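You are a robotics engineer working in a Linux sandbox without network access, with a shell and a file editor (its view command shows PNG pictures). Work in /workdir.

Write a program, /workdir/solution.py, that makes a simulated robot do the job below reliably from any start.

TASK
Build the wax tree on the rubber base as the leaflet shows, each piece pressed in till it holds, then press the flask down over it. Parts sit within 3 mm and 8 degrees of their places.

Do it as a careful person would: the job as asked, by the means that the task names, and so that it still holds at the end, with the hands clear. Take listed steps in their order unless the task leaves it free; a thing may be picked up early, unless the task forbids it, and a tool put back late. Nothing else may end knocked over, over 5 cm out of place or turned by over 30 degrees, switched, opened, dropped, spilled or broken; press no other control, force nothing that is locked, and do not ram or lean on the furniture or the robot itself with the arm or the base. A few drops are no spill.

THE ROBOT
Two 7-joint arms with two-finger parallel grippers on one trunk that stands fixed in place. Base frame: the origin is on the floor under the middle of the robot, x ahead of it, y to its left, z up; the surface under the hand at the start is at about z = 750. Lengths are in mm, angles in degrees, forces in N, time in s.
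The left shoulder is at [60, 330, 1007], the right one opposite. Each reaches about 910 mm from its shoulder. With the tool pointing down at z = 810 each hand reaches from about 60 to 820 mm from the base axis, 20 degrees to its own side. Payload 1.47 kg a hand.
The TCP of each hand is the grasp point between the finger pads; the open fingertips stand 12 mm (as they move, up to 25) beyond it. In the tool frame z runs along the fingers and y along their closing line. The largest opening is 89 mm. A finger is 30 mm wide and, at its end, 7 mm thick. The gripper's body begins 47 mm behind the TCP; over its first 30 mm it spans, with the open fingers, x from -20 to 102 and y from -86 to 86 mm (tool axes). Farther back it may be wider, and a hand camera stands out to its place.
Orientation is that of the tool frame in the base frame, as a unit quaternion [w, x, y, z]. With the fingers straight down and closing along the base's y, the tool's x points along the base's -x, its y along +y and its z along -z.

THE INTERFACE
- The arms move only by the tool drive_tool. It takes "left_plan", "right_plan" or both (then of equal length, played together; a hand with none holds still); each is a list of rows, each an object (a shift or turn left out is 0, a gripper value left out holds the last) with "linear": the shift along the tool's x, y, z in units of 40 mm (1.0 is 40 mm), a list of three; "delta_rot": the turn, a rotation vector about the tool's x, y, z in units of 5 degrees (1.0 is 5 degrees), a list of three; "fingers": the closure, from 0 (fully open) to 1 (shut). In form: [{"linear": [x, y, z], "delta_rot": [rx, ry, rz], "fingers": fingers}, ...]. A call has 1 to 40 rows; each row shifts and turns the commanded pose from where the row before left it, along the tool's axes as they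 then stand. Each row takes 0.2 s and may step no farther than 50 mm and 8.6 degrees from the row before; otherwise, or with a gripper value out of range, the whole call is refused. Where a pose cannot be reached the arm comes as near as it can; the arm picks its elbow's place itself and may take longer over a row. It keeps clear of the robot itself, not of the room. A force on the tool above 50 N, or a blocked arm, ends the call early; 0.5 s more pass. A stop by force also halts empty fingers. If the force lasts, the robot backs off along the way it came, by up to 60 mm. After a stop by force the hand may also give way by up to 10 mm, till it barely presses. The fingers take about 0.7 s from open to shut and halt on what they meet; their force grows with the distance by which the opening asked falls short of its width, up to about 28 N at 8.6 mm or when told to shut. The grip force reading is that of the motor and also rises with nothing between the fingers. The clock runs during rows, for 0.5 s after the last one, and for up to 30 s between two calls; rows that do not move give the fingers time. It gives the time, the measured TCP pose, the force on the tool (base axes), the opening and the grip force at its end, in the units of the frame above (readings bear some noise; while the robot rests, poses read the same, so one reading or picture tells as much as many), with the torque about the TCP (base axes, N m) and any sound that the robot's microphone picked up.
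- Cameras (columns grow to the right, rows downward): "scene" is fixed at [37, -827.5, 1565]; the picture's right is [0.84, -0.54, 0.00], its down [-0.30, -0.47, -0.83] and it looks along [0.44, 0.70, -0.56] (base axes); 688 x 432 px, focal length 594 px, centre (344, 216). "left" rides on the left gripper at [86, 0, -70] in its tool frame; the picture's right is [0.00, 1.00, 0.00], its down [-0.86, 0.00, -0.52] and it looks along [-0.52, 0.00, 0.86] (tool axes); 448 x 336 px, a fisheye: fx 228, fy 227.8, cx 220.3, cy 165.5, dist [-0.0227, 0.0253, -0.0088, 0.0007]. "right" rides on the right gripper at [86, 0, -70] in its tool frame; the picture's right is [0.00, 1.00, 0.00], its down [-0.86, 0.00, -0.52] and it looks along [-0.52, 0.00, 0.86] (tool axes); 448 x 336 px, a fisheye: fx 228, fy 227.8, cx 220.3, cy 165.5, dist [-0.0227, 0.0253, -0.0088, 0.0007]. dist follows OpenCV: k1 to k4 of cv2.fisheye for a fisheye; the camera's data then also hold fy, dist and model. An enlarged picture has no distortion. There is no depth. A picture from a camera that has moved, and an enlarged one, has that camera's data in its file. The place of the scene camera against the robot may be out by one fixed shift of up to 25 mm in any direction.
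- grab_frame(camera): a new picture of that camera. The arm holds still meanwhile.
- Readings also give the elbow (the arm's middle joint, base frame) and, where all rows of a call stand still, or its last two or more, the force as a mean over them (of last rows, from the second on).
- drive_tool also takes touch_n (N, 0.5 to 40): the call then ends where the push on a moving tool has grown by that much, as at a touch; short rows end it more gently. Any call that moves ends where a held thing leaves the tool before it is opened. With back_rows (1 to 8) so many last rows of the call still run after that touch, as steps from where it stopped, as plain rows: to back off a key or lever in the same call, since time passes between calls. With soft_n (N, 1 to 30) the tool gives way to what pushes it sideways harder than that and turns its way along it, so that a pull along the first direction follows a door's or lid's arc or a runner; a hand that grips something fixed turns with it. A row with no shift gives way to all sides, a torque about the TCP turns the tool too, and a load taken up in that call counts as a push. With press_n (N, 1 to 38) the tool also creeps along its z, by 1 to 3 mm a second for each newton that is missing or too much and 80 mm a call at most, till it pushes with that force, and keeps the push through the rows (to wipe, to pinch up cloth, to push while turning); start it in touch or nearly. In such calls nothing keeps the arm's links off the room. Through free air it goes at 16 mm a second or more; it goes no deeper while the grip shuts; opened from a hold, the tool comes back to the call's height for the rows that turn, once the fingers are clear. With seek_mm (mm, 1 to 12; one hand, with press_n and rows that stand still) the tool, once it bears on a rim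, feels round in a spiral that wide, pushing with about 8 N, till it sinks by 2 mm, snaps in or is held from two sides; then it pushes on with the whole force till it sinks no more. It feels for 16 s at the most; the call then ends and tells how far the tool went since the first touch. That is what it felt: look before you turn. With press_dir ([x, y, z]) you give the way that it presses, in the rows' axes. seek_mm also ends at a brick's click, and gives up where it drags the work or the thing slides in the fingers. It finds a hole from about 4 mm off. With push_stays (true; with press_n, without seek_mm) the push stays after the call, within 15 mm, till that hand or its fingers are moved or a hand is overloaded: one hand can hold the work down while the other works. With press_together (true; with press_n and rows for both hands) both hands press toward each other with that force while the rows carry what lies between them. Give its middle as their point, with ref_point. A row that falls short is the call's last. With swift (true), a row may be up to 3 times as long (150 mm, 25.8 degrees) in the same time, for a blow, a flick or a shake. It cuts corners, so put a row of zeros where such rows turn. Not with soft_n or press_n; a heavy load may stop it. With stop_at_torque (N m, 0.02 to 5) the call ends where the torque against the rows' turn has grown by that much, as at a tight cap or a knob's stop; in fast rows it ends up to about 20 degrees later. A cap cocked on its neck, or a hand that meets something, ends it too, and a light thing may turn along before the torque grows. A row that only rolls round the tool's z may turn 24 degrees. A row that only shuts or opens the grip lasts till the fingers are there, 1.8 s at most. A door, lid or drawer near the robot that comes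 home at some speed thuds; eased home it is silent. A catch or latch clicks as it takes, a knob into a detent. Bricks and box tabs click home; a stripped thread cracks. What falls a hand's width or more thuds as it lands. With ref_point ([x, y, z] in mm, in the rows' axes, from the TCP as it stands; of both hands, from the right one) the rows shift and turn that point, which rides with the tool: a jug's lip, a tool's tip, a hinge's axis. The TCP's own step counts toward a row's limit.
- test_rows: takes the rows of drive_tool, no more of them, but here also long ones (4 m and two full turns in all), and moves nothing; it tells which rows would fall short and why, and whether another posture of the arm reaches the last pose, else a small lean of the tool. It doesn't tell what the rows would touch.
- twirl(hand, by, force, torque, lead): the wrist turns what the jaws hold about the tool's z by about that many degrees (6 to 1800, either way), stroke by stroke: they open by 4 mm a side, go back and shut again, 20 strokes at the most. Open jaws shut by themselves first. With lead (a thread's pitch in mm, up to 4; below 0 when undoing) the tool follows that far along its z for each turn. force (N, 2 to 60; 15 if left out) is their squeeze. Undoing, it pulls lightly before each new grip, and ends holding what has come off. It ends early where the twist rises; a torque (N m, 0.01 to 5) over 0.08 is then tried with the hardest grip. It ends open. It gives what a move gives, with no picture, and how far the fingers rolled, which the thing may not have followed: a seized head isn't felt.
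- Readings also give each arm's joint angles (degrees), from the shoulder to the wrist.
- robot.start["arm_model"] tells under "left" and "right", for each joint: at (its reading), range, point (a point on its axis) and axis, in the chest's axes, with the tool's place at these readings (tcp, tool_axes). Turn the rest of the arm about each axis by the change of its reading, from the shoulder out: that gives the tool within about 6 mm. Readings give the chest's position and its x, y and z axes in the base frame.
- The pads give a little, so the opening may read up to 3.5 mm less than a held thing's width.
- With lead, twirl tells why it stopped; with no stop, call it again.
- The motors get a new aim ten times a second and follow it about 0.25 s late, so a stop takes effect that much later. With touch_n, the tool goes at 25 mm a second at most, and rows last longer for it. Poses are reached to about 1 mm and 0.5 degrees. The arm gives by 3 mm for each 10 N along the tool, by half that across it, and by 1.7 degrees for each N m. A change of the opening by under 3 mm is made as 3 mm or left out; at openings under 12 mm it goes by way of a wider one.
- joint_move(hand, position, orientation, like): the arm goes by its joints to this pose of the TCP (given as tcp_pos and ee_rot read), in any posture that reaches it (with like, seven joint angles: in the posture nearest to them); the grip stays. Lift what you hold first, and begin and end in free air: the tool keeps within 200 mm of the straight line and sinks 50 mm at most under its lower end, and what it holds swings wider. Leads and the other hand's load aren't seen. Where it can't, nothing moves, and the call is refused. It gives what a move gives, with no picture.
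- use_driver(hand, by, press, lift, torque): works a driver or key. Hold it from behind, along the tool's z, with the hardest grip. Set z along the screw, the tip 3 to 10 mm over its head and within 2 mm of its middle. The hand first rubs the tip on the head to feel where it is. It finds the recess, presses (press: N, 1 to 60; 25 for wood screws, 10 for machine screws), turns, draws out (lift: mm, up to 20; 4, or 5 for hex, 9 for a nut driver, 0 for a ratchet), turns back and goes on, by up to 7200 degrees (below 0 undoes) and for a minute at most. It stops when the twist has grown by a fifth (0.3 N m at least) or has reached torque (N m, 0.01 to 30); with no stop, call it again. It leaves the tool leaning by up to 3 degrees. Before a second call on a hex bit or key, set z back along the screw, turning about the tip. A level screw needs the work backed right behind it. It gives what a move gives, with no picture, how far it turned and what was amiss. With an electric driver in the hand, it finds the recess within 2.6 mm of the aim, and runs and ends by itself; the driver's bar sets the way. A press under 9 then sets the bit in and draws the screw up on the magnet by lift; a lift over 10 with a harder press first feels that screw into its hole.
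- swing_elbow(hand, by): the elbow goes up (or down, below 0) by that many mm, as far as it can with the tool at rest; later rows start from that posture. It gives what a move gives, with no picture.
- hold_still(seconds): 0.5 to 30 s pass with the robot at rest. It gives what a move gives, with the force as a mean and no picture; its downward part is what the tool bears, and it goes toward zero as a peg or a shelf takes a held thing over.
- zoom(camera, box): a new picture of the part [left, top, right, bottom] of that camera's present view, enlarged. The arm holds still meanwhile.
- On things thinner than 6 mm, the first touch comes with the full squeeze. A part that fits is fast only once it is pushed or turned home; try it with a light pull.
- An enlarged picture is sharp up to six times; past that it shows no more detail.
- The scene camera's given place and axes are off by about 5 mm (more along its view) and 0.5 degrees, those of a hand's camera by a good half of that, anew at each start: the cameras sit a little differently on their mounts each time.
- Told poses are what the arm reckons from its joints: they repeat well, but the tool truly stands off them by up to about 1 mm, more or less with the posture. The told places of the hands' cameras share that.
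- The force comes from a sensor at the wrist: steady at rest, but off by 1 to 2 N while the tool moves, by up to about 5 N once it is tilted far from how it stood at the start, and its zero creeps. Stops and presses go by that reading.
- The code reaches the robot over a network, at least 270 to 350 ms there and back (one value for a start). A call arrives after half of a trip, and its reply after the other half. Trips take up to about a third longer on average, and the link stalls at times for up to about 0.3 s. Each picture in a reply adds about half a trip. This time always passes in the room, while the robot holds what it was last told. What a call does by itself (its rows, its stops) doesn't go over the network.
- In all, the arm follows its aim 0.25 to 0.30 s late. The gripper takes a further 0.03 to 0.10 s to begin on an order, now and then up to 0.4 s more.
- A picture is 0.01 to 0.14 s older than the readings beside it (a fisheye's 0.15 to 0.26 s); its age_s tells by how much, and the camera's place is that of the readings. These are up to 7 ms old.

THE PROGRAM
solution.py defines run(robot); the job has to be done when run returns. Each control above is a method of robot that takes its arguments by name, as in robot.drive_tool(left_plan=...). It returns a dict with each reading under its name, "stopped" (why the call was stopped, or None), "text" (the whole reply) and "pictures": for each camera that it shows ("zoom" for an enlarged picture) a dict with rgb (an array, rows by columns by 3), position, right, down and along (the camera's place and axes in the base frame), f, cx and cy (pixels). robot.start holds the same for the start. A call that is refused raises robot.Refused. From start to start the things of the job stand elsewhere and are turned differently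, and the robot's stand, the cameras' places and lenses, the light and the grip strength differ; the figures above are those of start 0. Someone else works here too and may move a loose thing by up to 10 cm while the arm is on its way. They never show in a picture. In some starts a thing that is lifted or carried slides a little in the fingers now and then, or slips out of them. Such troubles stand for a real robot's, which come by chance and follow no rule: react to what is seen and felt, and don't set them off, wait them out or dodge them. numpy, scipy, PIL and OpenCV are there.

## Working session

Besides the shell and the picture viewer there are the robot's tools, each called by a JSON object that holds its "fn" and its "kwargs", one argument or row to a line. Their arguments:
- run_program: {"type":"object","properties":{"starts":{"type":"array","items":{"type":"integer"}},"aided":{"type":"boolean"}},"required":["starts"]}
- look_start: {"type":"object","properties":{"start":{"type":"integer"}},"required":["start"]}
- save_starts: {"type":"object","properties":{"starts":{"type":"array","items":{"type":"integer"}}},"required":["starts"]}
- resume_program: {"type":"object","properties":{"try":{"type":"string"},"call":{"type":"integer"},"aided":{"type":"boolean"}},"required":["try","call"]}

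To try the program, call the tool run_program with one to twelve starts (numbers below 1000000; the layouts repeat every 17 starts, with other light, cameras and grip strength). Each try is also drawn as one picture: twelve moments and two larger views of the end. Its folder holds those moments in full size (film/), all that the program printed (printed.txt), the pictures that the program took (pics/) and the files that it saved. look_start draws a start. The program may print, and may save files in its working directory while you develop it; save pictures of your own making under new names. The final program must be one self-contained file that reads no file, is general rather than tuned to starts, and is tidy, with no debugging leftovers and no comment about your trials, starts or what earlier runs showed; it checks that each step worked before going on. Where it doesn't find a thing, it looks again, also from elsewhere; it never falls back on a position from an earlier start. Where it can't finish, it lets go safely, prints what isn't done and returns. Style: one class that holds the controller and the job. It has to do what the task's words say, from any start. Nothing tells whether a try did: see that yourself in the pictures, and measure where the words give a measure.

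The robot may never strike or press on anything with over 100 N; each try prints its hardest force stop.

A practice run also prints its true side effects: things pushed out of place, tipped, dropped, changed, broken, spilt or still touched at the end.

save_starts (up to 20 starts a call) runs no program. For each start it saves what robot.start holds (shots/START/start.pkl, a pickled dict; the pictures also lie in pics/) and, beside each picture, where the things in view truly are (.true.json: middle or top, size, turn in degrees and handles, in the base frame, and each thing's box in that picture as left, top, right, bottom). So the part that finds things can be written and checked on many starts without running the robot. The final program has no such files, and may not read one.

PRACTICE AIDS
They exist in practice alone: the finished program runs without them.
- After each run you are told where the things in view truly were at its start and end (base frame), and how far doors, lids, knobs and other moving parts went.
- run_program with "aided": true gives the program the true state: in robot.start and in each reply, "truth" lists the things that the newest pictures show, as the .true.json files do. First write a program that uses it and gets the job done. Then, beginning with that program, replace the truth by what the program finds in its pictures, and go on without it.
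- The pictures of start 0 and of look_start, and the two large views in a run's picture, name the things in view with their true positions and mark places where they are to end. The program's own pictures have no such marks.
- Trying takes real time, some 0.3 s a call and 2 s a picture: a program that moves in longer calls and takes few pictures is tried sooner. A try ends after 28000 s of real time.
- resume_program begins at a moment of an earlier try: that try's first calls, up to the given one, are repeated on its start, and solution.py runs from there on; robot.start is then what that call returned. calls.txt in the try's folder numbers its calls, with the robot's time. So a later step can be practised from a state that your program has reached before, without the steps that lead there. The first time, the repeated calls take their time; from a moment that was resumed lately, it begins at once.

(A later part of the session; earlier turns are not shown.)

{"fn": "run_program", "kwargs": {
  "starts": [51,52,53,54,55,56,57,58,59,60,61,62]
}}

```text
start 51: the program ran to its end; ended at 1876 s after 948 calls; force stops 0; side effects: none; picture: runs/051_start51/film.png
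truly, at the start (base frame, mm): rubber sprue base middle [449.0, 167.0, 762.0], turned -129.0 degrees; wax stem middle [558.0, 143.0, 756.0], turned -123.0 degrees; red wax tier middle [628.0, 395.0, 792.0], turned -129.0 degrees; wax band middle [435.0, 24.0, 772.0], turned -90.0 degrees; wax band middle [475.0, -24.0, 772.0], turned -90.0 degrees; wax band middle [515.0, 24.0, 772.0], turned -90.0 degrees; wax band middle [555.0, -24.0, 772.0], turned -90.0 degrees; wax band middle [595.0, 24.0, 772.0], turned -90.0 degrees; yellow wax tier middle [668.0, 202.0, 773.0], turned -43.0 degrees; wax signet middle [691.0, 111.0, 753.0], turned -30.0 degrees; wax signet middle [378.0, 341.0, 753.0], turned 105.0 degrees; wax signet middle [695.0, 44.0, 753.0], turned 95.0 degrees; wax signet middle [397.0, -51.0, 753.0], turned -148.0 degrees; wax signet middle [577.0, 215.0, 753.0], turned 152.0 degrees; wax dome middle [511.0, -55.0, 754.0], turned -112.0 degrees; perforated flask middle [614.0, -151.0, 794.0], turned 53.0 degrees
truly, at the end (base frame, mm): 
The tree is built and the flask is pressed down over it.

start 52: the program ran to its end; ended at 1853 s after 918 calls; force stops 0; side effects: none; picture: runs/051_start52/film.png
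truly, at the start (base frame, mm): rubber sprue base middle [613.0, 169.0, 762.0], turned -175.0 degrees; wax stem middle [457.0, 143.0, 756.0], turned 16.0 degrees; red wax tier middle [544.0, 441.0, 785.0], turned -12.0 degrees; wax band middle [485.0, 24.0, 772.0], turned -90.0 degrees; wax band middle [525.0, -24.0, 772.0], turned -90.0 degrees; wax band middle [565.0, 24.0, 772.0], turned -90.0 degrees; wax band middle [605.0, -24.0, 772.0], turned -90.0 degrees; wax band middle [645.0, 24.0, 772.0], turned -90.0 degrees; yellow wax tier middle [691.0, 422.0, 773.0], turned -85.0 degrees; wax signet middle [542.0, -68.0, 753.0], turned 125.0 degrees; wax signet middle [420.0, 0.0, 753.0], turned 148.0 degrees; wax signet middle [622.0, 81.0, 753.0], turned -172.0 degrees; wax signet middle [501.0, -143.0, 753.0], turned -3.0 degrees; wax signet middle [595.0, -178.0, 753.0], turned 14.0 degrees; wax dome middle [510.0, 146.0, 754.0], turned -5.0 degrees; perforated flask middle [674.0, -183.0, 794.0], turned -179.0 degrees
truly, at the end (base frame, mm): rubber sprue base middle [621.0, 167.0, 762.0], turned -174.0 degrees; wax stem middle [621.0, 167.0, 778.0], turned -79.0 degrees; red wax tier middle [622.0, 170.0, 816.0], turned -15.0 degrees; wax band middle [648.0, 169.0, 811.0], turned -89.0 degrees; wax band middle [631.0, 142.0, 811.0], turned 91.0 degrees; wax band middle [628.0, 194.0, 811.0], turned -85.0 degrees; wax band middle [599.0, 182.0, 811.0], turned 96.0 degrees; wax band middle [600.0, 151.0, 811.0], turned 88.0 degrees; yellow wax tier middle [624.0, 168.0, 857.0], turned -87.0 degrees; wax signet middle [631.0, 142.0, 859.0], turned 91.0 degrees; wax signet middle [648.0, 169.0, 859.0], turned -88.0 degrees; wax signet middle [628.0,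 194.0, 859.0], turned 95.0 degrees; wax signet middle [599.0, 182.0, 859.0], turned 94.0 degrees; wax signet middle [600.0, 151.0, 859.0], turned 91.0 degrees; wax dome middle [621.0, 167.0, 890.0], turned 91.0 degrees; perforated flask middle [621.0, 167.0, 833.0], turned -179.0 degrees
The tree is built and the flask is pressed down over it.

start 53: the program ran to its end; ended at 1813 s after 913 calls; force stops 0; side effects: none; picture: runs/051_start53/film.png
truly, at the start (base frame, mm): rubber sprue base middle [749.0, 255.0, 762.0], turned 171.0 degrees; wax stem middle [608.0, 224.0, 756.0], turned -63.0 degrees; red wax tier middle [565.0, 505.0, 778.0], turned -116.0 degrees; wax band middle [535.0, 124.0, 772.0], turned -90.0 degrees; wax band middle [575.0, 76.0, 772.0], turned -90.0 degrees; wax band middle [615.0, 124.0, 772.0], turned -90.0 degrees; wax band middle [655.0, 76.0, 772.0], turned -90.0 degrees; yellow wax tier middle [621.0, 399.0, 787.0], turned 151.0 degrees; wax signet middle [613.0, -10.0, 753.0], turned -133.0 degrees; wax signet middle [538.0, 268.0, 753.0], turned 53.0 degrees; wax signet middle [486.0, 72.0, 753.0], turned 125.0 degrees; wax signet middle [493.0, -12.0, 753.0], turned -159.0 degrees; wax signet middle [563.0, 200.0, 753.0], turned 164.0 degrees; wax dome middle [552.0, -29.0, 754.0], turned 12.0 degrees; perforated flask middle [819.0, -90.0, 794.0], turned -133.0 degrees; white order box left lid wing middle [524.0, -311.0, 751.0], turned to 0.0 degrees (shut 90.0, open 0.0)
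truly, at the end (base frame, mm): rubber sprue base middle [754.0, 254.0, 762.0], turned 172.0 degrees; wax stem middle [754.0, 254.0, 778.0], turned 81.0 degrees; red wax tier middle [756.0, 253.0, 816.0], turned -136.0 degrees; wax band middle [778.0, 266.0, 811.0], turned 115.0 degrees; wax band middle [750.0, 281.0, 811.0], turned -60.0 degrees; wax band middle [773.0, 235.0, 811.0], turned -64.0 degrees; wax band middle [727.0, 259.0, 811.0], turned -64.0 degrees; wax band middle [741.0, 231.0, 811.0], turned 114.0 degrees; yellow wax tier middle [756.0, 253.0, 857.0], turned -136.0 degrees; wax signet middle [727.0, 259.0, 859.0], turned 116.0 degrees; wax signet middle [741.0, 231.0, 859.0], turned 114.0 degrees; wax signet middle [778.0, 266.0, 859.0], turned -62.0 degrees; wax signet middle [750.0, 281.0, 859.0], turned 116.0 degrees; wax signet middle [773.0, 235.0, 859.0], turned 115.0 degrees; wax dome middle [754.0, 254.0, 890.0], turned 115.0 degrees; perforated flask middle [754.0, 254.0, 833.0], turned -63.0 degrees
truly, parts that move: white order box left lid wing turns from 90 (shut) to 0 (open) degrees: 0 at the start, 0 to 0 on the way, 0 at the end; white order box lid flap turns from 90 (shut) to 0 (open) degrees: 0 at the start, 0 to 0 on the way, 0 at the end; white order box left side turns from 90 (shut) to 0 (open) degrees: 0 at the start, 0 to 0 on the way, 0 at the end
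The tree is built and the flask is pressed down over it.

start 54: the program ran to its end; ended at 1869 s after 929 calls; force stops 0; side effects: none; picture: runs/051_start54/film.png
truly, at the start (base frame, mm): rubber sprue base middle [655.0, 166.0, 762.0], turned -7.0 degrees; wax stem middle [627.0, 263.0, 756.0], turned -87.0 degrees; red wax tier middle [456.0, 454.0, 778.0], turned -132.0 degrees; wax band middle [435.0, 74.0, 772.0], turned -90.0 degrees; wax band middle [475.0, 26.0, 772.0], turned -90.0 degrees; wax band middle [515.0, 74.0, 772.0], turned -90.0 degrees; wax band middle [555.0, 26.0, 772.0], turned -90.0 degrees; wax band middle [595.0, 74.0, 772.0], turned -90.0 degrees; yellow wax tier middle [475.0, 275.0, 773.0], turned -91.0 degrees; wax signet middle [380.0, -58.0, 753.0], turned 74.0 degrees; wax signet middle [699.0, -199.0, 753.0], turned 83.0 degrees; wax signet middle [384.0, 187.0, 753.0], turned -139.0 degrees; wax signet middle [515.0, -27.0, 753.0], turned 111.0 degrees; wax signet middle [672.0, 0.0, 753.0], turned -35.0 degrees; wax dome middle [694.0, 317.0, 754.0], turned 32.0 degrees; perforated flask middle [633.0, -89.0, 794.0], turned 146.0 degrees
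truly, at the end (base frame, mm): rubber sprue base middle [662.0, 163.0, 762.0], turned -7.0 degrees; wax stem middle [662.0, 163.0, 778.0], turned 86.0 degrees; red wax tier middle [663.0, 161.0, 816.0], turned -156.0 degrees; wax band middle [668.0, 189.0, 811.0], turned 98.0 degrees; wax band middle [673.0, 138.0, 811.0], turned 92.0 degrees; wax band middle [689.0, 166.0, 811.0], turned 94.0 degrees; wax band middle [639.0, 177.0, 811.0], turned -83.0 degrees; wax band middle [642.0, 145.0, 811.0], turned 92.0 degrees; yellow wax tier middle [665.0, 163.0, 857.0], turned -85.0 degrees; wax signet middle [673.0, 138.0, 859.0], turned 96.0 degrees; wax signet middle [642.0, 145.0, 859.0], turned 94.0 degrees; wax signet middle [668.0, 189.0, 859.0], turned 97.0 degrees; wax signet middle [689.0, 166.0, 859.0], turned -86.0 degrees; wax signet middle [639.0, 177.0, 859.0], turned 95.0 degrees; wax dome middle [662.0, 163.0, 890.0], turned 96.0 degrees; perforated flask middle [662.0, 163.0, 833.0], turned -68.0 degrees
The tree is built and the flask is pressed down over it.

start 55: the program ran to its end; ended at 1828 s after 904 calls; force stops 0; side effects: none; picture: runs/051_start55/film.png
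truly, at the start (base frame, mm): rubber sprue base middle [628.0, 33.0, 762.0], turned -95.0 degrees; wax stem middle [429.0, 141.0, 756.0], turned -71.0 degrees; red wax tier middle [416.0, 213.0, 778.0], turned 101.0 degrees; wax band middle [488.0, -70.0, 772.0], turned -95.0 degrees; wax band middle [523.0, -122.0, 772.0], turned -95.0 degrees; wax band middle [568.0, -78.0, 772.0], turned -95.0 degrees; wax band middle [603.0, -129.0, 772.0], turned -95.0 degrees; wax band middle [647.0, -85.0, 772.0], turned -95.0 degrees; yellow wax tier middle [659.0, 360.0, 778.0], turned 12.0 degrees; wax signet middle [432.0, 62.0, 753.0], turned -54.0 degrees; wax signet middle [517.0, 113.0, 753.0], turned 95.0 degrees; wax signet middle [537.0, 11.0, 753.0], turned -30.0 degrees; wax signet middle [461.0, -268.0, 753.0], turned -35.0 degrees; wax signet middle [736.0, 98.0, 753.0], turned 84.0 degrees; wax dome middle [473.0, -196.0, 754.0], turned 137.0 degrees; perforated flask middle [650.0, -259.0, 794.0], turned -138.0 degrees
truly, at the end (base frame, mm): rubber sprue base middle [629.0, 30.0, 762.0], turned -96.0 degrees; wax stem middle [629.0, 30.0, 778.0], turned 73.0 degrees; red wax tier middle [627.0, 32.0, 816.0], turned 53.0 degrees; wax band middle [656.0, 30.0, 811.0], turned 90.0 degrees; wax band middle [637.0, 5.0, 811.0], turned -91.0 degrees; wax band middle [638.0, 56.0, 811.0], turned -88.0 degrees; wax band middle [607.0, 15.0, 811.0], turned -94.0 degrees; wax band middle [608.0, 47.0, 811.0], turned -90.0 degrees; yellow wax tier middle [627.0, 29.0, 857.0], turned 124.0 degrees; wax signet middle [638.0, 56.0, 859.0], turned 91.0 degrees; wax signet middle [656.0, 30.0, 859.0], turned 91.0 degrees; wax signet middle [637.0, 5.0, 859.0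], turned 89.0 degrees; wax signet middle [607.0, 15.0, 859.0], turned 88.0 degrees; wax signet middle [608.0, 47.0, 859.0], turned 88.0 degrees; wax dome middle [629.0, 30.0, 890.0], turned 88.0 degrees; perforated flask middle [629.0, 30.0, 833.0], turned -74.0 degrees
The tree is built and the flask is pressed down over it.

start 56: the program ran to its end; ended at 1645 s after 850 calls; force stops 0; side effects: none; picture: runs/051_start56/film.png
truly, at the start (base frame, mm): rubber sprue base middle [688.0, 179.0, 762.0], turned -13.0 degrees; wax stem middle [570.0, 157.0, 756.0], turned -30.0 degrees; red wax tier middle [750.0, 387.0, 784.0], turned 158.0 degrees; wax band middle [485.0, 24.0, 772.0], turned -90.0 degrees; wax band middle [525.0, -24.0, 772.0], turned -90.0 degrees; wax band middle [565.0, 24.0, 772.0], turned -90.0 degrees; wax band middle [605.0, -24.0, 772.0], turned -90.0 degrees; wax band middle [645.0, 24.0, 772.0], turned -90.0 degrees; yellow wax tier middle [477.0, 169.0, 773.0], turned 70.0 degrees; wax signet middle [691.0, -189.0, 753.0], turned 60.0 degrees; wax signet middle [445.0, -105.0, 753.0], turned 2.0 degrees; wax signet middle [562.0, 228.0, 753.0], turned 152.0 degrees; wax signet middle [715.0, 67.0, 753.0], turned -72.0 degrees; wax signet middle [563.0, 101.0, 753.0], turned 72.0 degrees; wax dome middle [480.0, 82.0, 754.0], turned 12.0 degrees; perforated flask middle [560.0, -142.0, 794.0], turned -167.0 degrees
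truly, at the end (base frame, mm): rubber sprue base middle [692.0, 180.0, 762.0], turned -15.0 degrees; wax stem middle [692.0, 180.0, 778.0], turned 101.0 degrees; red wax tier middle [690.0, 178.0, 816.0], turned 133.0 degrees; wax band middle [719.0, 183.0, 811.0], turned -83.0 degrees; wax band middle [703.0, 155.0, 811.0], turned -85.0 degrees; wax band middle [697.0, 206.0, 811.0], turned -81.0 degrees; wax band middle [668.0, 193.0, 811.0], turned -81.0 degrees; wax band middle [672.0, 162.0, 811.0], turned -88.0 degrees; yellow wax tier middle [690.0, 181.0, 857.0], turned 61.0 degrees; wax signet middle [672.0, 162.0, 859.0], turned 95.0 degrees; wax signet middle [703.0, 155.0, 859.0], turned 98.0 degrees; wax signet middle [697.0, 206.0, 859.0], turned 98.0 degrees; wax signet middle [668.0, 193.0, 859.0], turned 98.0 degrees; wax signet middle [719.0, 183.0, 859.0], turned -85.0 degrees; wax dome middle [692.0, 180.0, 890.0], turned 97.0 degrees; perforated flask middle [692.0, 180.0, 833.0], turned -174.0 degrees
The tree is built and the flask is pressed down over it.

start 57: the program ran to its end; ended at 1760 s after 892 calls; force stops 0; side effects: none; picture: runs/051_start57/film.png
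truly, at the start (base frame, mm): rubber sprue base middle [587.0, 128.0, 762.0], turned -172.0 degrees; wax stem middle [546.0, -152.0, 756.0], turned -39.0 degrees; red wax tier middle [613.0, 344.0, 792.0], turned 167.0 degrees; wax band middle [535.0, -26.0, 772.0], turned -90.0 degrees; wax band middle [575.0, -74.0, 772.0], turned -90.0 degrees; wax band middle [615.0, -26.0, 772.0], turned -90.0 degrees; wax band middle [655.0, -74.0, 772.0], turned -90.0 degrees; wax band middle [695.0, -26.0, 772.0], turned -90.0 degrees; yellow wax tier middle [485.0, 265.0, 773.0], turned -92.0 degrees; wax signet middle [558.0, -297.0, 753.0], turned 48.0 degrees; wax signet middle [483.0, 157.0, 753.0], turned 177.0 degrees; wax signet middle [756.0, 111.0, 753.0], turned 62.0 degrees; wax signet middle [705.0, 46.0, 753.0], turned 33.0 degrees; wax signet middle [583.0, 35.0, 753.0], turned 118.0 degrees; wax dome middle [702.0, 125.0, 754.0], turned -1.0 degrees; perforated flask middle [714.0, -164.0, 794.0], turned -98.0 degrees
truly, at the end (base frame, mm): rubber sprue base middle [591.0, 126.0, 762.0], turned -172.0 degrees; wax stem middle [591.0, 126.0, 778.0], turned 67.0 degrees; red wax tier middle [589.0, 124.0, 816.0], turned 127.0 degrees; wax band middle [618.0, 126.0, 811.0], turned 93.0 degrees; wax band middle [600.0, 100.0, 811.0], turned -91.0 degrees; wax band middle [598.0, 152.0, 811.0], turned 92.0 degrees; wax band middle [569.0, 109.0, 811.0], turned 89.0 degrees; wax band middle [568.0, 141.0, 811.0], turned -88.0 degrees; yellow wax tier middle [593.0, 126.0, 857.0], turned -88.0 degrees; wax signet middle [569.0, 109.0, 859.0], turned 91.0 degrees; wax signet middle [618.0, 127.0, 859.0], turned -88.0 degrees; wax signet middle [568.0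, 141.0, 859.0], turned 93.0 degrees; wax signet middle [600.0, 100.0, 859.0], turned 91.0 degrees; wax signet middle [598.0, 152.0, 859.0], turned 95.0 degrees; wax dome middle [591.0, 126.0, 890.0], turned 92.0 degrees; perforated flask middle [591.0, 126.0, 833.0], turned -178.0 degrees
The tree is built and the flask is pressed down over it.

start 58: the program ran to its end; ended at 2253 s after 1081 calls; force stops 0; side effects: none; picture: runs/051_start58/film.png
truly, at the start (base frame, mm): rubber sprue base middle [598.0, 198.0, 762.0], turned -80.0 degrees; wax stem middle [384.0, 485.0, 756.0], turned -33.0 degrees; red wax tier middle [632.0, 434.0, 792.0], turned 84.0 degrees; wax band middle [400.0, 66.0, 772.0], turned -93.0 degrees; wax band middle [438.0, 16.0, 772.0], turned -93.0 degrees; wax band middle [480.0, 62.0, 772.0], turned -93.0 degrees; wax band middle [518.0, 12.0, 772.0], turned -93.0 degrees; wax band middle [560.0, 58.0, 772.0], turned -93.0 degrees; yellow wax tier middle [413.0, 203.0, 773.0], turned -119.0 degrees; wax signet middle [633.0, -41.0, 753.0], turned 70.0 degrees; wax signet middle [510.0, -72.0, 753.0], turned 6.0 degrees; wax signet middle [552.0, -68.0, 753.0], turned -131.0 degrees; wax signet middle [332.0, 14.0, 753.0], turned 174.0 degrees; wax signet middle [518.0, 301.0, 753.0], turned -110.0 degrees; wax dome middle [588.0, -132.0, 754.0], turned 99.0 degrees; perforated flask middle [393.0, -102.0, 794.0], turned -69.0 degrees
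truly, at the end (base frame, mm): rubber sprue base middle [604.0, 198.0, 762.0], turned -81.0 degrees; wax stem middle [604.0, 198.0, 778.0], turned -101.0 degrees; red wax tier middle [602.0, 200.0, 816.0], turned 57.0 degrees; wax band middle [583.0, 181.0, 811.0], turned -89.0 degrees; wax band middle [582.0, 213.0, 811.0], turned -84.0 degrees; wax band middle [631.0, 200.0, 811.0], turned -87.0 degrees; wax band middle [614.0, 173.0, 811.0], turned 90.0 degrees; wax band middle [611.0, 225.0, 811.0], turned -86.0 degrees; yellow wax tier middle [607.0, 199.0, 857.0], turned -87.0 degrees; wax signet middle [582.0, 213.0, 859.0], turned 93.0 degrees; wax signet middle [631.0, 200.0, 859.0], turned -87.0 degrees; wax signet middle [611.0, 225.0, 859.0], turned -85.0 degrees; wax signet middle [583.0, 182.0, 859.0], turned 92.0 degrees; wax signet middle [614.0, 173.0, 859.0], turned 92.0 degrees; wax dome middle [604.0, 198.0, 890.0], turned -87.0 degrees; perforated flask middle [604.0, 198.0, 833.0], turned -116.0 degrees
The tree is built and the flask is pressed down over it.

start 59: the program ran to its end; ended at 2600 s after 1245 calls; force stops 0; side effects: none; picture: runs/051_start59/film.png
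truly, at the start (base frame, mm): rubber sprue base middle [671.0, 95.0, 762.0], turned 27.0 degrees; wax stem middle [434.0, 183.0, 756.0], turned 104.0 degrees; red wax tier middle [515.0, 348.0, 785.0], turned -79.0 degrees; wax band middle [485.0, -26.0, 772.0], turned -90.0 degrees; wax band middle [525.0, -74.0, 772.0], turned -90.0 degrees; wax band middle [565.0, -26.0, 772.0], turned -90.0 degrees; wax band middle [605.0, -74.0, 772.0], turned -90.0 degrees; wax band middle [645.0, -26.0, 772.0], turned -90.0 degrees; yellow wax tier middle [620.0, 289.0, 787.0], turned 9.0 degrees; wax signet middle [782.0, -214.0, 753.0], turned -142.0 degrees; wax signet middle [465.0, 60.0, 753.0], turned -43.0 degrees; wax signet middle [769.0, -105.0, 753.0], turned -101.0 degrees; wax signet middle [567.0, 161.0, 753.0], turned 167.0 degrees; wax signet middle [647.0, -303.0, 753.0], turned 13.0 degrees; wax dome middle [479.0, 121.0, 754.0], turned 154.0 degrees; perforated flask middle [534.0, -254.0, 794.0], turned -97.0 degrees
truly, at the end (base frame, mm): rubber sprue base middle [676.0, 88.0, 762.0], turned 32.0 degrees; wax stem middle [676.0, 88.0, 778.0], turned 117.0 degrees; red wax tier middle [679.0, 89.0, 816.0], turned -83.0 degrees; wax band middle [703.0, 92.0, 811.0], turned -82.0 degrees; wax band middle [688.0, 64.0, 811.0], turned -83.0 degrees; wax band middle [681.0, 115.0, 811.0], turned 99.0 degrees; wax band middle [657.0, 70.0, 811.0], turned 93.0 degrees; wax band middle [653.0, 101.0, 811.0], turned -82.0 degrees; yellow wax tier middle [677.0, 91.0, 857.0], turned -11.0 degrees; wax signet middle [653.0, 102.0, 859.0], turned 99.0 degrees; wax signet middle [681.0, 115.0, 859.0], turned 100.0 degrees; wax signet middle [688.0, 64.0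, 859.0], turned 96.0 degrees; wax signet middle [703.0, 92.0, 859.0], turned -82.0 degrees; wax signet middle [657.0, 70.0, 859.0], turned 97.0 degrees; wax dome middle [676.0, 88.0, 890.0], turned 97.0 degrees; perforated flask middle [676.0, 88.0, 833.0], turned 2.0 degrees
The tree is built and the flask is pressed down over it.

start 60: the program ran to its end; ended at 1888 s after 945 calls; force stops 0; side effects: none; picture: runs/051_start60/film.png
truly, at the start (base frame, mm): rubber sprue base middle [594.0, 126.0, 762.0], turned -174.0 degrees; wax stem middle [562.0, 439.0, 756.0], turned 41.0 degrees; red wax tier middle [484.0, 392.0, 778.0], turned -76.0 degrees; wax band middle [435.0, 24.0, 772.0], turned -90.0 degrees; wax band middle [475.0, -24.0, 772.0], turned -90.0 degrees; wax band middle [515.0, 24.0, 772.0], turned -90.0 degrees; wax band middle [555.0, -24.0, 772.0], turned -90.0 degrees; wax band middle [595.0, 24.0, 772.0], turned -90.0 degrees; yellow wax tier middle [369.0, 254.0, 773.0], turned 136.0 degrees; wax signet middle [431.0, 113.0, 753.0], turned 8.0 degrees; wax signet middle [498.0, 209.0, 753.0], turned -9.0 degrees; wax signet middle [708.0, 164.0, 753.0], turned 55.0 degrees; wax signet middle [411.0, 177.0, 753.0], turned 18.0 degrees; wax signet middle [712.0, -22.0, 753.0], turned 155.0 degrees; wax dome middle [500.0, -223.0, 754.0], turned 80.0 degrees; perforated flask middle [489.0, -117.0, 794.0], turned -112.0 degrees
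truly, at the end (base frame, mm): rubber sprue base middle [599.0, 125.0, 762.0], turned -175.0 degrees; wax stem middle [599.0, 125.0, 778.0], turned 47.0 degrees; red wax tier middle [602.0, 125.0, 816.0], turned -89.0 degrees; wax band middle [607.0, 151.0, 811.0], turned -86.0 degrees; wax band middle [577.0, 141.0, 811.0], turned -88.0 degrees; wax band middle [626.0, 126.0, 811.0], turned -89.0 degrees; wax band middle [578.0, 109.0, 811.0], turned 90.0 degrees; wax band middle [608.0, 100.0, 811.0], turned 89.0 degrees; yellow wax tier middle [597.0, 124.0, 857.0], turned 127.0 degrees; wax signet middle [626.0, 126.0, 859.0], turned -88.0 degrees; wax signet middle [607.0, 151.0, 859.0], turned 93.0 degrees; wax signet middle [577.0, 141.0, 859.0], turned 93.0 degrees; wax signet middle [608.0, 100.0, 859.0], turned 88.0 degrees; wax signet middle [578.0, 109.0, 859.0], turned 89.0 degrees; wax dome middle [599.0, 125.0, 890.0], turned 91.0 degrees; perforated flask middle [599.0, 125.0, 833.0], turned -179.0 degrees
The tree is built and the flask is pressed down over it.

start 61: the program ran to its end; ended at 2066 s after 1013 calls; force stops 0; side effects: none; picture: runs/051_start61/film.png
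truly, at the start (base frame, mm): rubber sprue base middle [717.0, 86.0, 762.0], turned -90.0 degrees; wax stem middle [679.0, 208.0, 756.0], turned 143.0 degrees; red wax tier middle [537.0, 385.0, 784.0], turned -81.0 degrees; wax band middle [584.0, -31.0, 772.0], turned -83.0 degrees; wax band middle [630.0, -74.0, 772.0], turned -83.0 degrees; wax band middle [664.0, -22.0, 772.0], turned -83.0 degrees; wax band middle [709.0, -65.0, 772.0], turned -83.0 degrees; wax band middle [743.0, -12.0, 772.0], turned -83.0 degrees; yellow wax tier middle [746.0, 351.0, 782.0], turned -121.0 degrees; wax signet middle [767.0, 198.0, 753.0], turned 47.0 degrees; wax signet middle [742.0, -128.0, 753.0], turned 97.0 degrees; wax signet middle [805.0, -293.0, 753.0], turned 98.0 degrees; wax signet middle [596.0, 188.0, 753.0], turned -139.0 degrees; wax signet middle [510.0, -160.0, 753.0], turned 73.0 degrees; wax dome middle [831.0, 75.0, 754.0], turned 177.0 degrees; perforated flask middle [637.0, -247.0, 794.0], turned -125.0 degrees
truly, at the end (base frame, mm): rubber sprue base middle [723.0, 83.0, 762.0], turned -93.0 degrees; wax stem middle [723.0, 83.0, 778.0], turned 137.0 degrees; red wax tier middle [725.0, 84.0, 816.0], turned -64.0 degrees; wax band middle [747.0, 94.0, 811.0], turned -63.0 degrees; wax band middle [742.0, 63.0, 811.0], turned -66.0 degrees; wax band middle [696.0, 87.0, 811.0], turned -66.0 degrees; wax band middle [710.0, 59.0, 811.0], turned -68.0 degrees; yellow wax tier middle [725.0, 81.0, 857.0], turned -135.0 degrees; wax signet middle [742.0, 64.0, 859.0], turned 117.0 degrees; wax signet middle [696.0, 87.0, 859.0], turned 118.0 degrees; wax signet middle [711.0, 59.0, 859.0], turned 116.0 degrees; wax signet middle [747.0,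 95.0, 859.0], turned -63.0 degrees; wax signet middle [719.0, 109.0, 859.0], turned -58.0 degrees; wax dome middle [723.0, 83.0, 890.0], turned -62.0 degrees; perforated flask middle [723.0, 83.0, 833.0], turned 12.0 degrees; tier board middle [647.0, 298.0, 760.0], turned -95.0 degrees
The tree is built and the flask is pressed down over it.

start 62: the program ran to its end; ended at 2794 s after 1341 calls; force stops 0; side effects: none; picture: runs/051_start62/film.png
truly, at the start (base frame, mm): rubber sprue base middle [564.0, 230.0, 762.0], turned -82.0 degrees; wax stem middle [313.0, 459.0, 756.0], turned 10.0 degrees; red wax tier middle [324.0, 191.0, 778.0], turned -166.0 degrees; wax band middle [385.0, 74.0, 772.0], turned -90.0 degrees; wax band middle [425.0, 26.0, 772.0], turned -90.0 degrees; wax band middle [465.0, 74.0, 772.0], turned -90.0 degrees; wax band middle [505.0, 26.0, 772.0], turned -90.0 degrees; wax band middle [545.0, 74.0, 772.0], turned -90.0 degrees; yellow wax tier middle [406.0, 145.0, 773.0], turned -7.0 degrees; wax signet middle [308.0, 58.0, 753.0], turned -153.0 degrees; wax signet middle [529.0, -36.0, 753.0], turned 12.0 degrees; wax signet middle [367.0, -97.0, 753.0], turned 2.0 degrees; wax signet middle [451.0, 231.0, 753.0], turned -169.0 degrees; wax signet middle [446.0, -101.0, 753.0], turned 161.0 degrees; wax dome middle [603.0, 118.0, 754.0], turned 156.0 degrees; perforated flask middle [626.0, -149.0, 794.0], turned -81.0 degrees
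truly, at the end (base frame, mm): rubber sprue base middle [570.0, 228.0, 762.0], turned -83.0 degrees; wax stem middle [570.0, 228.0, 778.0], turned -14.0 degrees; red wax tier middle [571.0, 226.0, 816.0], turned -165.0 degrees; wax band middle [548.0, 213.0, 811.0], turned 83.0 degrees; wax band middle [549.0, 245.0, 811.0], turned 90.0 degrees; wax band middle [597.0, 227.0, 811.0], turned -91.0 degrees; wax band middle [577.0, 202.0, 811.0], turned -94.0 degrees; wax band middle [580.0, 253.0, 811.0], turned 89.0 degrees; yellow wax tier middle [568.0, 230.0, 857.0], turned 51.0 degrees; wax signet middle [578.0, 202.0, 859.0], turned -94.0 degrees; wax signet middle [597.0, 227.0, 859.0], turned -93.0 degrees; wax signet middle [549.0, 245.0, 859.0], turned 88.0 degrees; wax signet middle [580.0, 254.0, 859.0], turned 88.0 degrees; wax signet middle [548.0, 213.0, 859.0], turned -95.0 degrees; wax dome middle [570.0, 228.0, 890.0], turned -93.0 degrees; perforated flask middle [570.0, 228.0, 833.0], turned 178.0 degrees
The tree is built and the flask is pressed down over it.
```

View /workdir/runs/051_start51/film.png

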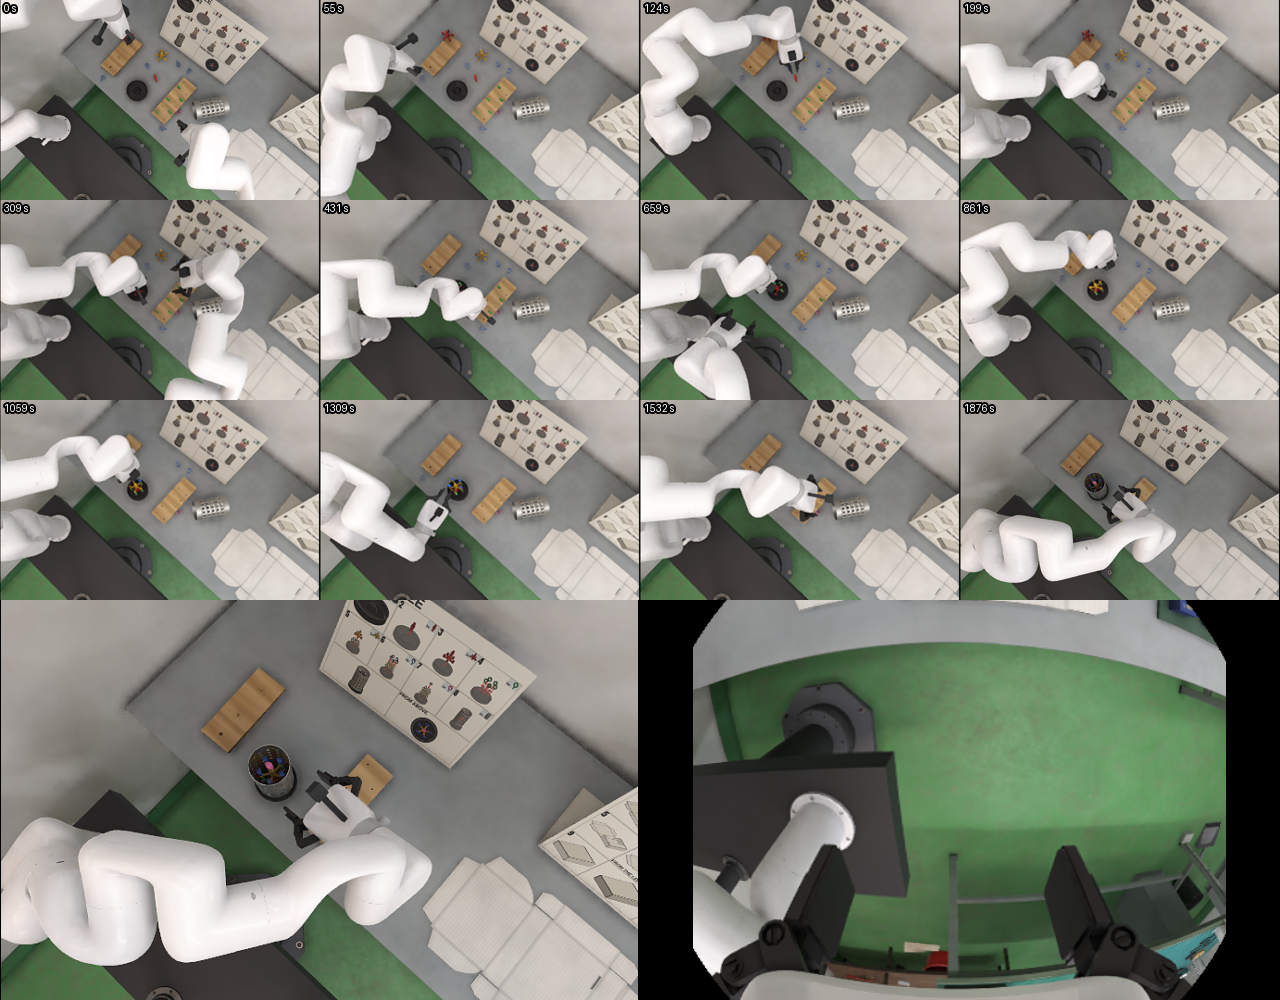

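```bash
cd /workdir; cat bad.sh; for s in 51 52 53 54 55 56 57 58 59 60 61 62; do echo "== $s"; grep -a -E '!!|GRIP' runs/051_start$s/log.txt | cut -c1-150 | head -24; done
```

```text
#!/bin/bash
# ./bad.sh RUN [context] -> only the trouble lines
grep -B${2:-0} "!!\|survey\|route None" /workdir/runs/$1/log.txt | grep -v "^--" | cut -c1-${3:-170}
== 51
[116 237]   !! stopped joint_move stopped (left hand): the held thing left the tool; the commanded pose is now the measured one
[116 237]  insert !! False l [ 530.9  240.  1017.4] o0.0 F[-2.2 -1.4 -1.4] (4s)
[116 237]  lift !! False l [ 530.9  240.  1017.4] o0.0 F[-2.2 -1.4 -1.4] (0s)
[116 237] move !! False l [ 530.9  240.  1017.4] o0.0 F[-2.2 -1.4 -1.4] (16s)
[187 371]   GRIP True m0.94 [-2.5 -0.1 -1.3  0.2 -0.4  0. ]
[279 538]   GRIP True m0.51 [-2.7 -0.6 -0.7  1.2 -1.1  0. ]
[285 544]   GRIP True m0.41 [ 0.1 -0.1  0.1  0.2  0.2 -0. ]
[289 555]   GRIP True m0.33 [-0.  -0.2  0.   0.4 -0.3 -0. ]
[335 645]   GRIP True m0.47 [-0.3 -0.7  0.1  1.5 -0.4  0. ]
[521 1002]   GRIP True m0.99 [-1.2  0.6 -2.7 -0.6 -3.1 -1.7]
[627 1214]   GRIP True m0.94 [-2.1  0.  -2.2  0.1  1.8  0.1]
[676 1313]   !! REFUSED joint_move it found no way there; nothing moved
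[676 1313]  pick !! False l [ 331.6  340.7 1054. ] o24.1 F[-0.8  0.2 -1.2] (7s)
[676 1313] move !! False l [ 331.6  340.7 1054. ] o24.1 F[-0.8  0.2 -1.2] (7s)
[735 1427]   !! REFUSED joint_move it found no way there; nothing moved
[735 1427]   !! REFUSED joint_move it found no way there; nothing moved
[735 1427]  insert !! False l [ 395.1  263.4 1023. ] o19.9 F[-0.7  0.4 -0.5] (6s)
[737 1430]   !! REFUSED joint_move it found no way there; nothing moved
[738 1433]   !! REFUSED joint_move it found no way there; nothing moved
[738 1433]   !! REFUSED joint_move it found no way there; nothing moved
[738 1433]   !! REFUSED joint_move it found no way there; nothing moved
[738 1433]  insert !! False l [ 409.   206.4 1033.8] o19.9 F[-0.6 -0.4 -0.6] (4s)
[740 1436]   !! REFUSED joint_move it found no way there; nothing moved
[741 1440]   !! REFUSED joint_move it found no way there; nothing moved
== 52
[215 418]   GRIP True m0.44 [-0.   0.  -0.1 -0.1 -0.3 -0. ]
[218 425]   GRIP True m0.41 [ 0.2  0.   0.2 -0.1  0.6 -0. ]
[304 590]   GRIP True m0.43 [ 0.4 -0.  -0.1  0.   0.5  0. ]
[307 596]   GRIP True m0.40 [ 0.1 -0.   0.2  0.1  0.4 -0. ]
[477 944]  insert !! False l [653.3 189.1 876.7] o20.2 F[0.  1.4 0.3] (43s)
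[618 1224]   sits !! False l [618.3 122.  866.3] o20.2 F[-0.2  1.3  1.5] tip[  9.4 -25.7  98.4] (0s)
[618 1224]  insert !! False l [618.3 122.  866.3] o20.2 F[-0.2  1.3  1.5] (28s)
[854 1701]   GRIP True m0.78 [-2.9 -0.1  0.7  0.3  1.1 -1.5]
[884 1782]   GRIP True m0.78 [-0.3  1.3  2.9 -0.5  0.3 -0.5]
== 53
[82 171]   GRIP True m0.60 [-3.  -1.1  3.   1.7  0.6  2.4]
[147 289]   sits !! False l [749.3 255.4 842.4] o12.9 F[-0.4 -0.1 -0.3] tip[-0.1 -0.5 46. ] (0s)
[147 289]  insert !! False l [749.3 255.4 842.4] o12.9 F[-0.4 -0.1 -0.3] (43s)
[258 500]   GRIP True m0.59 [-2.3 -0.1  0.7  0.2 -4.4 -0. ]
[264 506]   GRIP True m0.42 [ 0.6  0.2 -0.4 -0.5  0.6 -0. ]
[344 669]   GRIP True m0.79 [-2.5  0.8  1.3 -1.6 -2.8  0. ]
[354 682]   sits !! False l [722.1 263.5 847.3] o5.9 F[ 0.1 -0.1  0.3] tip[-20.7  15.3  51.3] (0s)
[354 682]  insert !! False l [722.1 263.5 847.3] o5.9 F[ 0.1 -0.1  0.3] (42s)
[383 734]  press None l [719.5 263.7 845.5] o5.9 F[-8.8  1.5 19.8] tip[-20.2  14.8  49.1] !! no snap (6s)
[386 738] move !! False l [712.8 265.  859.9] o12.9 F[-0.2 -0.3 -0.1] (115s)
[855 1672]   GRIP True m1.05 [ 1.1 -2.   2.1  0.8  0.6  0.2]
[877 1733]   GRIP True m0.97 [-0.5 -0.   2.4 -0.2  0.5 -1.2]
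[878 1737]   !! REFUSED joint_move it found no way there; nothing moved
[883 1748]   GRIP True m0.89 [-7.2  0.1  2.5 -0.  -3.  -0.1]
== 54
[318 634]  !! REFUSED joint_move it found no way there; nothing moved
[514 1000]   !! REFUSED joint_move it found no way there; nothing moved
[660 1302]   !! REFUSED joint_move it found no way there; nothing moved
== 55
[361 714]   GRIP True m0.86 [-2.9  0.2  0.6 -0.3 -4.9 -0. ]
[837 1666]   GRIP True m0.73 [-1.3 -2.6 -0.1  0.7  0.7 -1.8]
[844 1683]   GRIP True m1.00 [-8.1  2.4  2.9 -1.  -3.4  0.3]
[864 1736]   GRIP True m0.99 [-1.1  1.7  2.9 -0.7 -0.1 -0.4]
== 56
[172 335]   GRIP True m0.67 [-2.2  0.2 -0.6 -0.4 -6.3  0. ]
[617 1164]   !! REFUSED joint_move it found no way there; nothing moved
[812 1569]   GRIP True m0.88 [-0.6  1.1  2.3 -0.3  0.1 -0.5]
[840 1629]   !! stopped drive_tool stopped in row 5 (left hand): the held thing left the tool; the commanded pose is now the measured one
== 57
[189 361]   GRIP True m0.44 [ 0.6  0.6 -0.2 -1.2  0.2 -0. ]
[192 366]   GRIP True m0.46 [-0.1  0.1  0.2 -0.2  0.2 -0. ]
[196 376]   GRIP True m0.47 [-0.6 -1.1 -0.   2.3 -1.3 -0. ]
[232 452]   GRIP True m0.46 [-0.1  0.   0.3  0.   0.4  0. ]
[235 458]   GRIP True m0.38 [-0.1  0.  -0.1 -0.1 -0.6  0. ]
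[272 535]   GRIP True m0.84 [-2.  -0.   0.5  0.  -3.7 -0. ]
[827 1614]   GRIP True m0.97 [-2.4  0.1  1.2  0.3  0.9 -1.1]
[828 1618]   !! REFUSED joint_move it found no way there; nothing moved
[856 1686]   GRIP True m0.81 [-1.3  1.3  3.2 -0.6  0.1 -0.8]
[882 1745]   !! stopped drive_tool stopped in row 5 (left hand): the held thing left the tool; the commanded pose is now the measured one
== 58
[92 203]   !! REFUSED joint_move it found no way there; nothing moved
[249 493]   GRIP True m0.49 [-0.6  0.1  0.1 -0.2 -1.   0. ]
[282 568]   GRIP True m0.83 [-2.3 -0.6 -0.5  1.2 -3.4 -0. ]
[603 1202]   GRIP !! lost m0.10 [0. 0. 0. 0. 0. 0.]
[603 1202]  insert !! False l [605.4 151.7 894.3] o8.8 F[-0.1 -0.8  0.9] (9s)
[603 1202]  lift !! False l [605.4 151.7 894.3] o8.8 F[-0.1 -0.8  0.9] (0s)
[603 1202] move !! False l [605.4 151.7 894.3] o8.8 F[-0.1 -0.8  0.9] (24s)
[648 1306]   GRIP !! lost m0.17 [0. 0. 0. 0. 0. 0.]
[648 1306]  insert !! False l [610.1 151.5 894.5] o8.8 F[ 0.  -0.4  0.9] (11s)
[648 1306]  lift !! False l [610.1 151.5 894.5] o8.8 F[ 0.  -0.4  0.9] (0s)
[648 1306] move !! False l [610.1 151.5 894.5] o8.8 F[ 0.  -0.4  0.9] (26s)
[649 1310]   !! REFUSED joint_move it found no way there; nothing moved
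[750 1557]   GRIP !! lost m0.02 [0. 0. 0. 0. 0. 0.]
[750 1557]  insert !! False l [606.9 151.8 895. ] o8.8 F[-0.4  0.1  0.6] (13s)
[750 1557]  lift !! False l [606.9 151.8 895. ] o8.8 F[-0.4  0.1  0.6] (0s)
[750 1557] move !! False l [606.9 151.8 895. ] o8.8 F[-0.4  0.1  0.6] (30s)
[897 1865]   !! REFUSED joint_move it found no way there; nothing moved
[964 2000]   GRIP True m0.74 [-5.   2.  -1.3  0.2  1.3 -4.4]
[1015 2103]   GRIP !! lost m0.39 [0. 0. 0. 0. 0. 0.]
[1069 2238]   !! stopped drive_tool stopped in row 5 (left hand): the held thing left the tool; the commanded pose is now the measured one
== 59
[206 406]   GRIP True m0.91 [-2.2  0.2  0.3 -0.4 -3.  -0. ]
[255 496]   GRIP True m0.43 [ 0.2 -0.1 -0.1  0.1  0.3  0. ]
[292 573]   GRIP True m0.86 [-2.6  0.   0.7 -0.  -3.7 -0. ]
[335 660]   GRIP !! lost m0.18 [0. 0. 0. 0. 0. 0.]
[335 660]  insert !! False l [651.9 112.4 867.7] o4.8 F[ 0.5 -0.6  0. ] (31s)
[349 692]   GRIP !! lost m0.17 [0. 0. 0. 0. 0. 0.]
[349 692]  insert !! False l [652.8 112.3 868.2] o4.8 F[ 0.4 -0.8  0. ] (26s)
[363 723]   GRIP !! lost m0.16 [0. 0. 0. 0. 0. 0.]
[363 723]  insert !! False l [651.7 112.4 867.5] o4.8 F[ 0.5 -0.7 -0.2] (24s)
[377 755]   GRIP !! lost m0.17 [0. 0. 0. 0. 0. 0.]
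[377 755]  insert !! False l [652.3 112.  867.9] o4.8 F[ 0.6 -0.6 -0.1] (20s)
[378 762] move !! False l [652.3 112.  892.7] o4.8 F[ 0.8 -0.7 -0.2] (148s)
[567 1148]   GRIP !! lost m0.00 [0. 0. 0. 0. 0. 0.]
[567 1148]  insert !! False l [656.6  82.3 926.5] o8.8 F[ 0.1 -0.9  0.3] (10s)
[567 1148]  lift !! False l [656.6  82.3 926.5] o8.8 F[ 0.1 -0.9  0.3] (0s)
[567 1148] move !! False l [656.6  82.3 926.5] o8.8 F[ 0.1 -0.9  0.3] (24s)
[633 1302]  pick !! False l [675.4  93.6 960.6] o14.8 F[ 1.  -0.6  0.5] (13s)
[633 1302] move !! False l [675.4  93.6 960.6] o14.8 F[ 1.  -0.6  0.5] (13s)
[677 1402]  pick !! False l [675.4  92.8 960.9] o15.3 F[ 1.1 -0.5  0.6] (20s)
[677 1402] move !! False l [675.4  92.8 960.9] o15.3 F[ 1.1 -0.5  0.6] (20s)
[686 1417]  pick !! False l [672.7  96.3 960.8] o15.3 F[ 1.3 -0.6  0.6] (9s)
[686 1417] move !! False l [672.7  96.3 960.8] o15.3 F[ 1.3 -0.6  0.6] (9s)
[689 1424]  !! REFUSED joint_move it found no way there; nothing moved
[842 1737]   !! REFUSED joint_move it found no way there; nothing moved
== 60
[910 1813]   GRIP True m0.94 [ 0.3  2.   2.9 -0.8  0.3 -0.3]
[936 1873]   !! stopped drive_tool stopped in row 4 (left hand): the held thing left the tool; the commanded pose is now the measured one
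== 61
[199 399]   GRIP True m0.79 [ 2.6  0.1 -0.9 -0.2  4.  -0. ]
[242 484]   GRIP True m0.65 [-2.2  0.1  0.6 -0.3 -3.3  0. ]
[245 487]   GRIP True m0.49 [-0.3 -0.  -0.1  0.  -1.1  0. ]
[248 494]   GRIP True m0.46 [ 0.1 -0.   0.1  0.   0.2 -0. ]
[251 500]   GRIP True m0.38 [ 0.1  0.1  0.2 -0.2  0.2  0. ]
[254 506]   GRIP True m0.38 [ 0.   0.1 -0.3 -0.2  0.  -0. ]
[258 516]   GRIP True m0.49 [-0.4  0.   0.  -0.  -0.4  0. ]
[438 851]   GRIP True m0.85 [ 1.2  0.3 -1.3  1.1  2.8 -6.6]
[769 1492]   GRIP True m0.85 [  0.3  -0.3   0.1   0.8 -11.4   1.6]
[806 1571]   GRIP True m0.92 [-0.4 -0.7 -1.3  6.6 -0.1  0.6]
== 62
[129 298]   !! REFUSED joint_move it found no way there; nothing moved
[129 298]   !! REFUSED joint_move it found no way there; nothing moved
[130 301]   !! REFUSED joint_move it found no way there; nothing moved
[130 301]   !! REFUSED joint_move it found no way there; nothing moved
[130 301]  set_down !! False l [ 540.5  374.3 1228. ] o13.3 F[ 0.4  0.3 -0.3] (5s)
[130 301] move !! False l [ 540.5  374.3 1228. ] o13.3 F[ 0.4  0.3 -0.3] (19s)
[130 301]   !! REFUSED joint_move it found no way there; nothing moved
[130 301]   !! REFUSED joint_move it found no way there; nothing moved
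[130 301]   !! REFUSED joint_move it found no way there; nothing moved
[134 312]   !! stopped joint_move stopped (left hand): the held thing left the tool; the commanded pose is now the measured one
[134 312]  set_down !! False l [ 384.3 -178.8 1026.3] o0.0 F[-2.6 -2.3 -1.8] (7s)
[155 363]  pick !! False l [ 390.3 -157.5  818.9] o20.0 F[ 0.1  0.  -0.2] (9s)
[155 363] move !! False l [ 390.3 -157.5  818.9] o20.0 F[ 0.1  0.  -0.2] (9s)
[356 788]   sits !! False l [564.3 230.2 843.6] o12.7 F[-0.5 -0.4 -0.2] tip[ 0.2  0.1 46.3] (0s)
[356 788]  insert !! False l [564.3 230.2 843.6] o12.7 F[-0.5 -0.4 -0.2] (30s)
[461 989]   GRIP True m0.70 [-2.1  0.3  0.2 -0.6 -4.4  0. ]
[504 1069]   GRIP True m0.63 [-2.   0.2  0.3 -0.5 -2.9 -0. ]
[559 1162]   GRIP True m0.44 [ 0.2 -0.1 -0.6  0.1 -0.6  0. ]
[563 1174]   GRIP True m0.43 [-0.2  0.5  0.3 -1.  -0.9  0. ]
[639 1322]   GRIP True m0.83 [ 0.   0.2  4.6 -0.6  0.6 -3.2]
[754 1538]  insert !! False l [ 576.1  267.1 1028.7] o20.0 F[-0.2 -0.8 -0.1] (9s)
[767 1565]  insert !! False l [ 575.1  266.3 1028.6] o20.0 F[ 0.  -0.7 -0.1] (4s)
[780 1592]  insert !! False l [ 575.4  266.2 1028. ] o20.0 F[-0.2 -0.7 -0.3] (3s)
[793 1620]  insert !! False l [ 575.   266.  1027.5] o20.0 F[ 0.2 -0.8 -0.2] (4s)
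```

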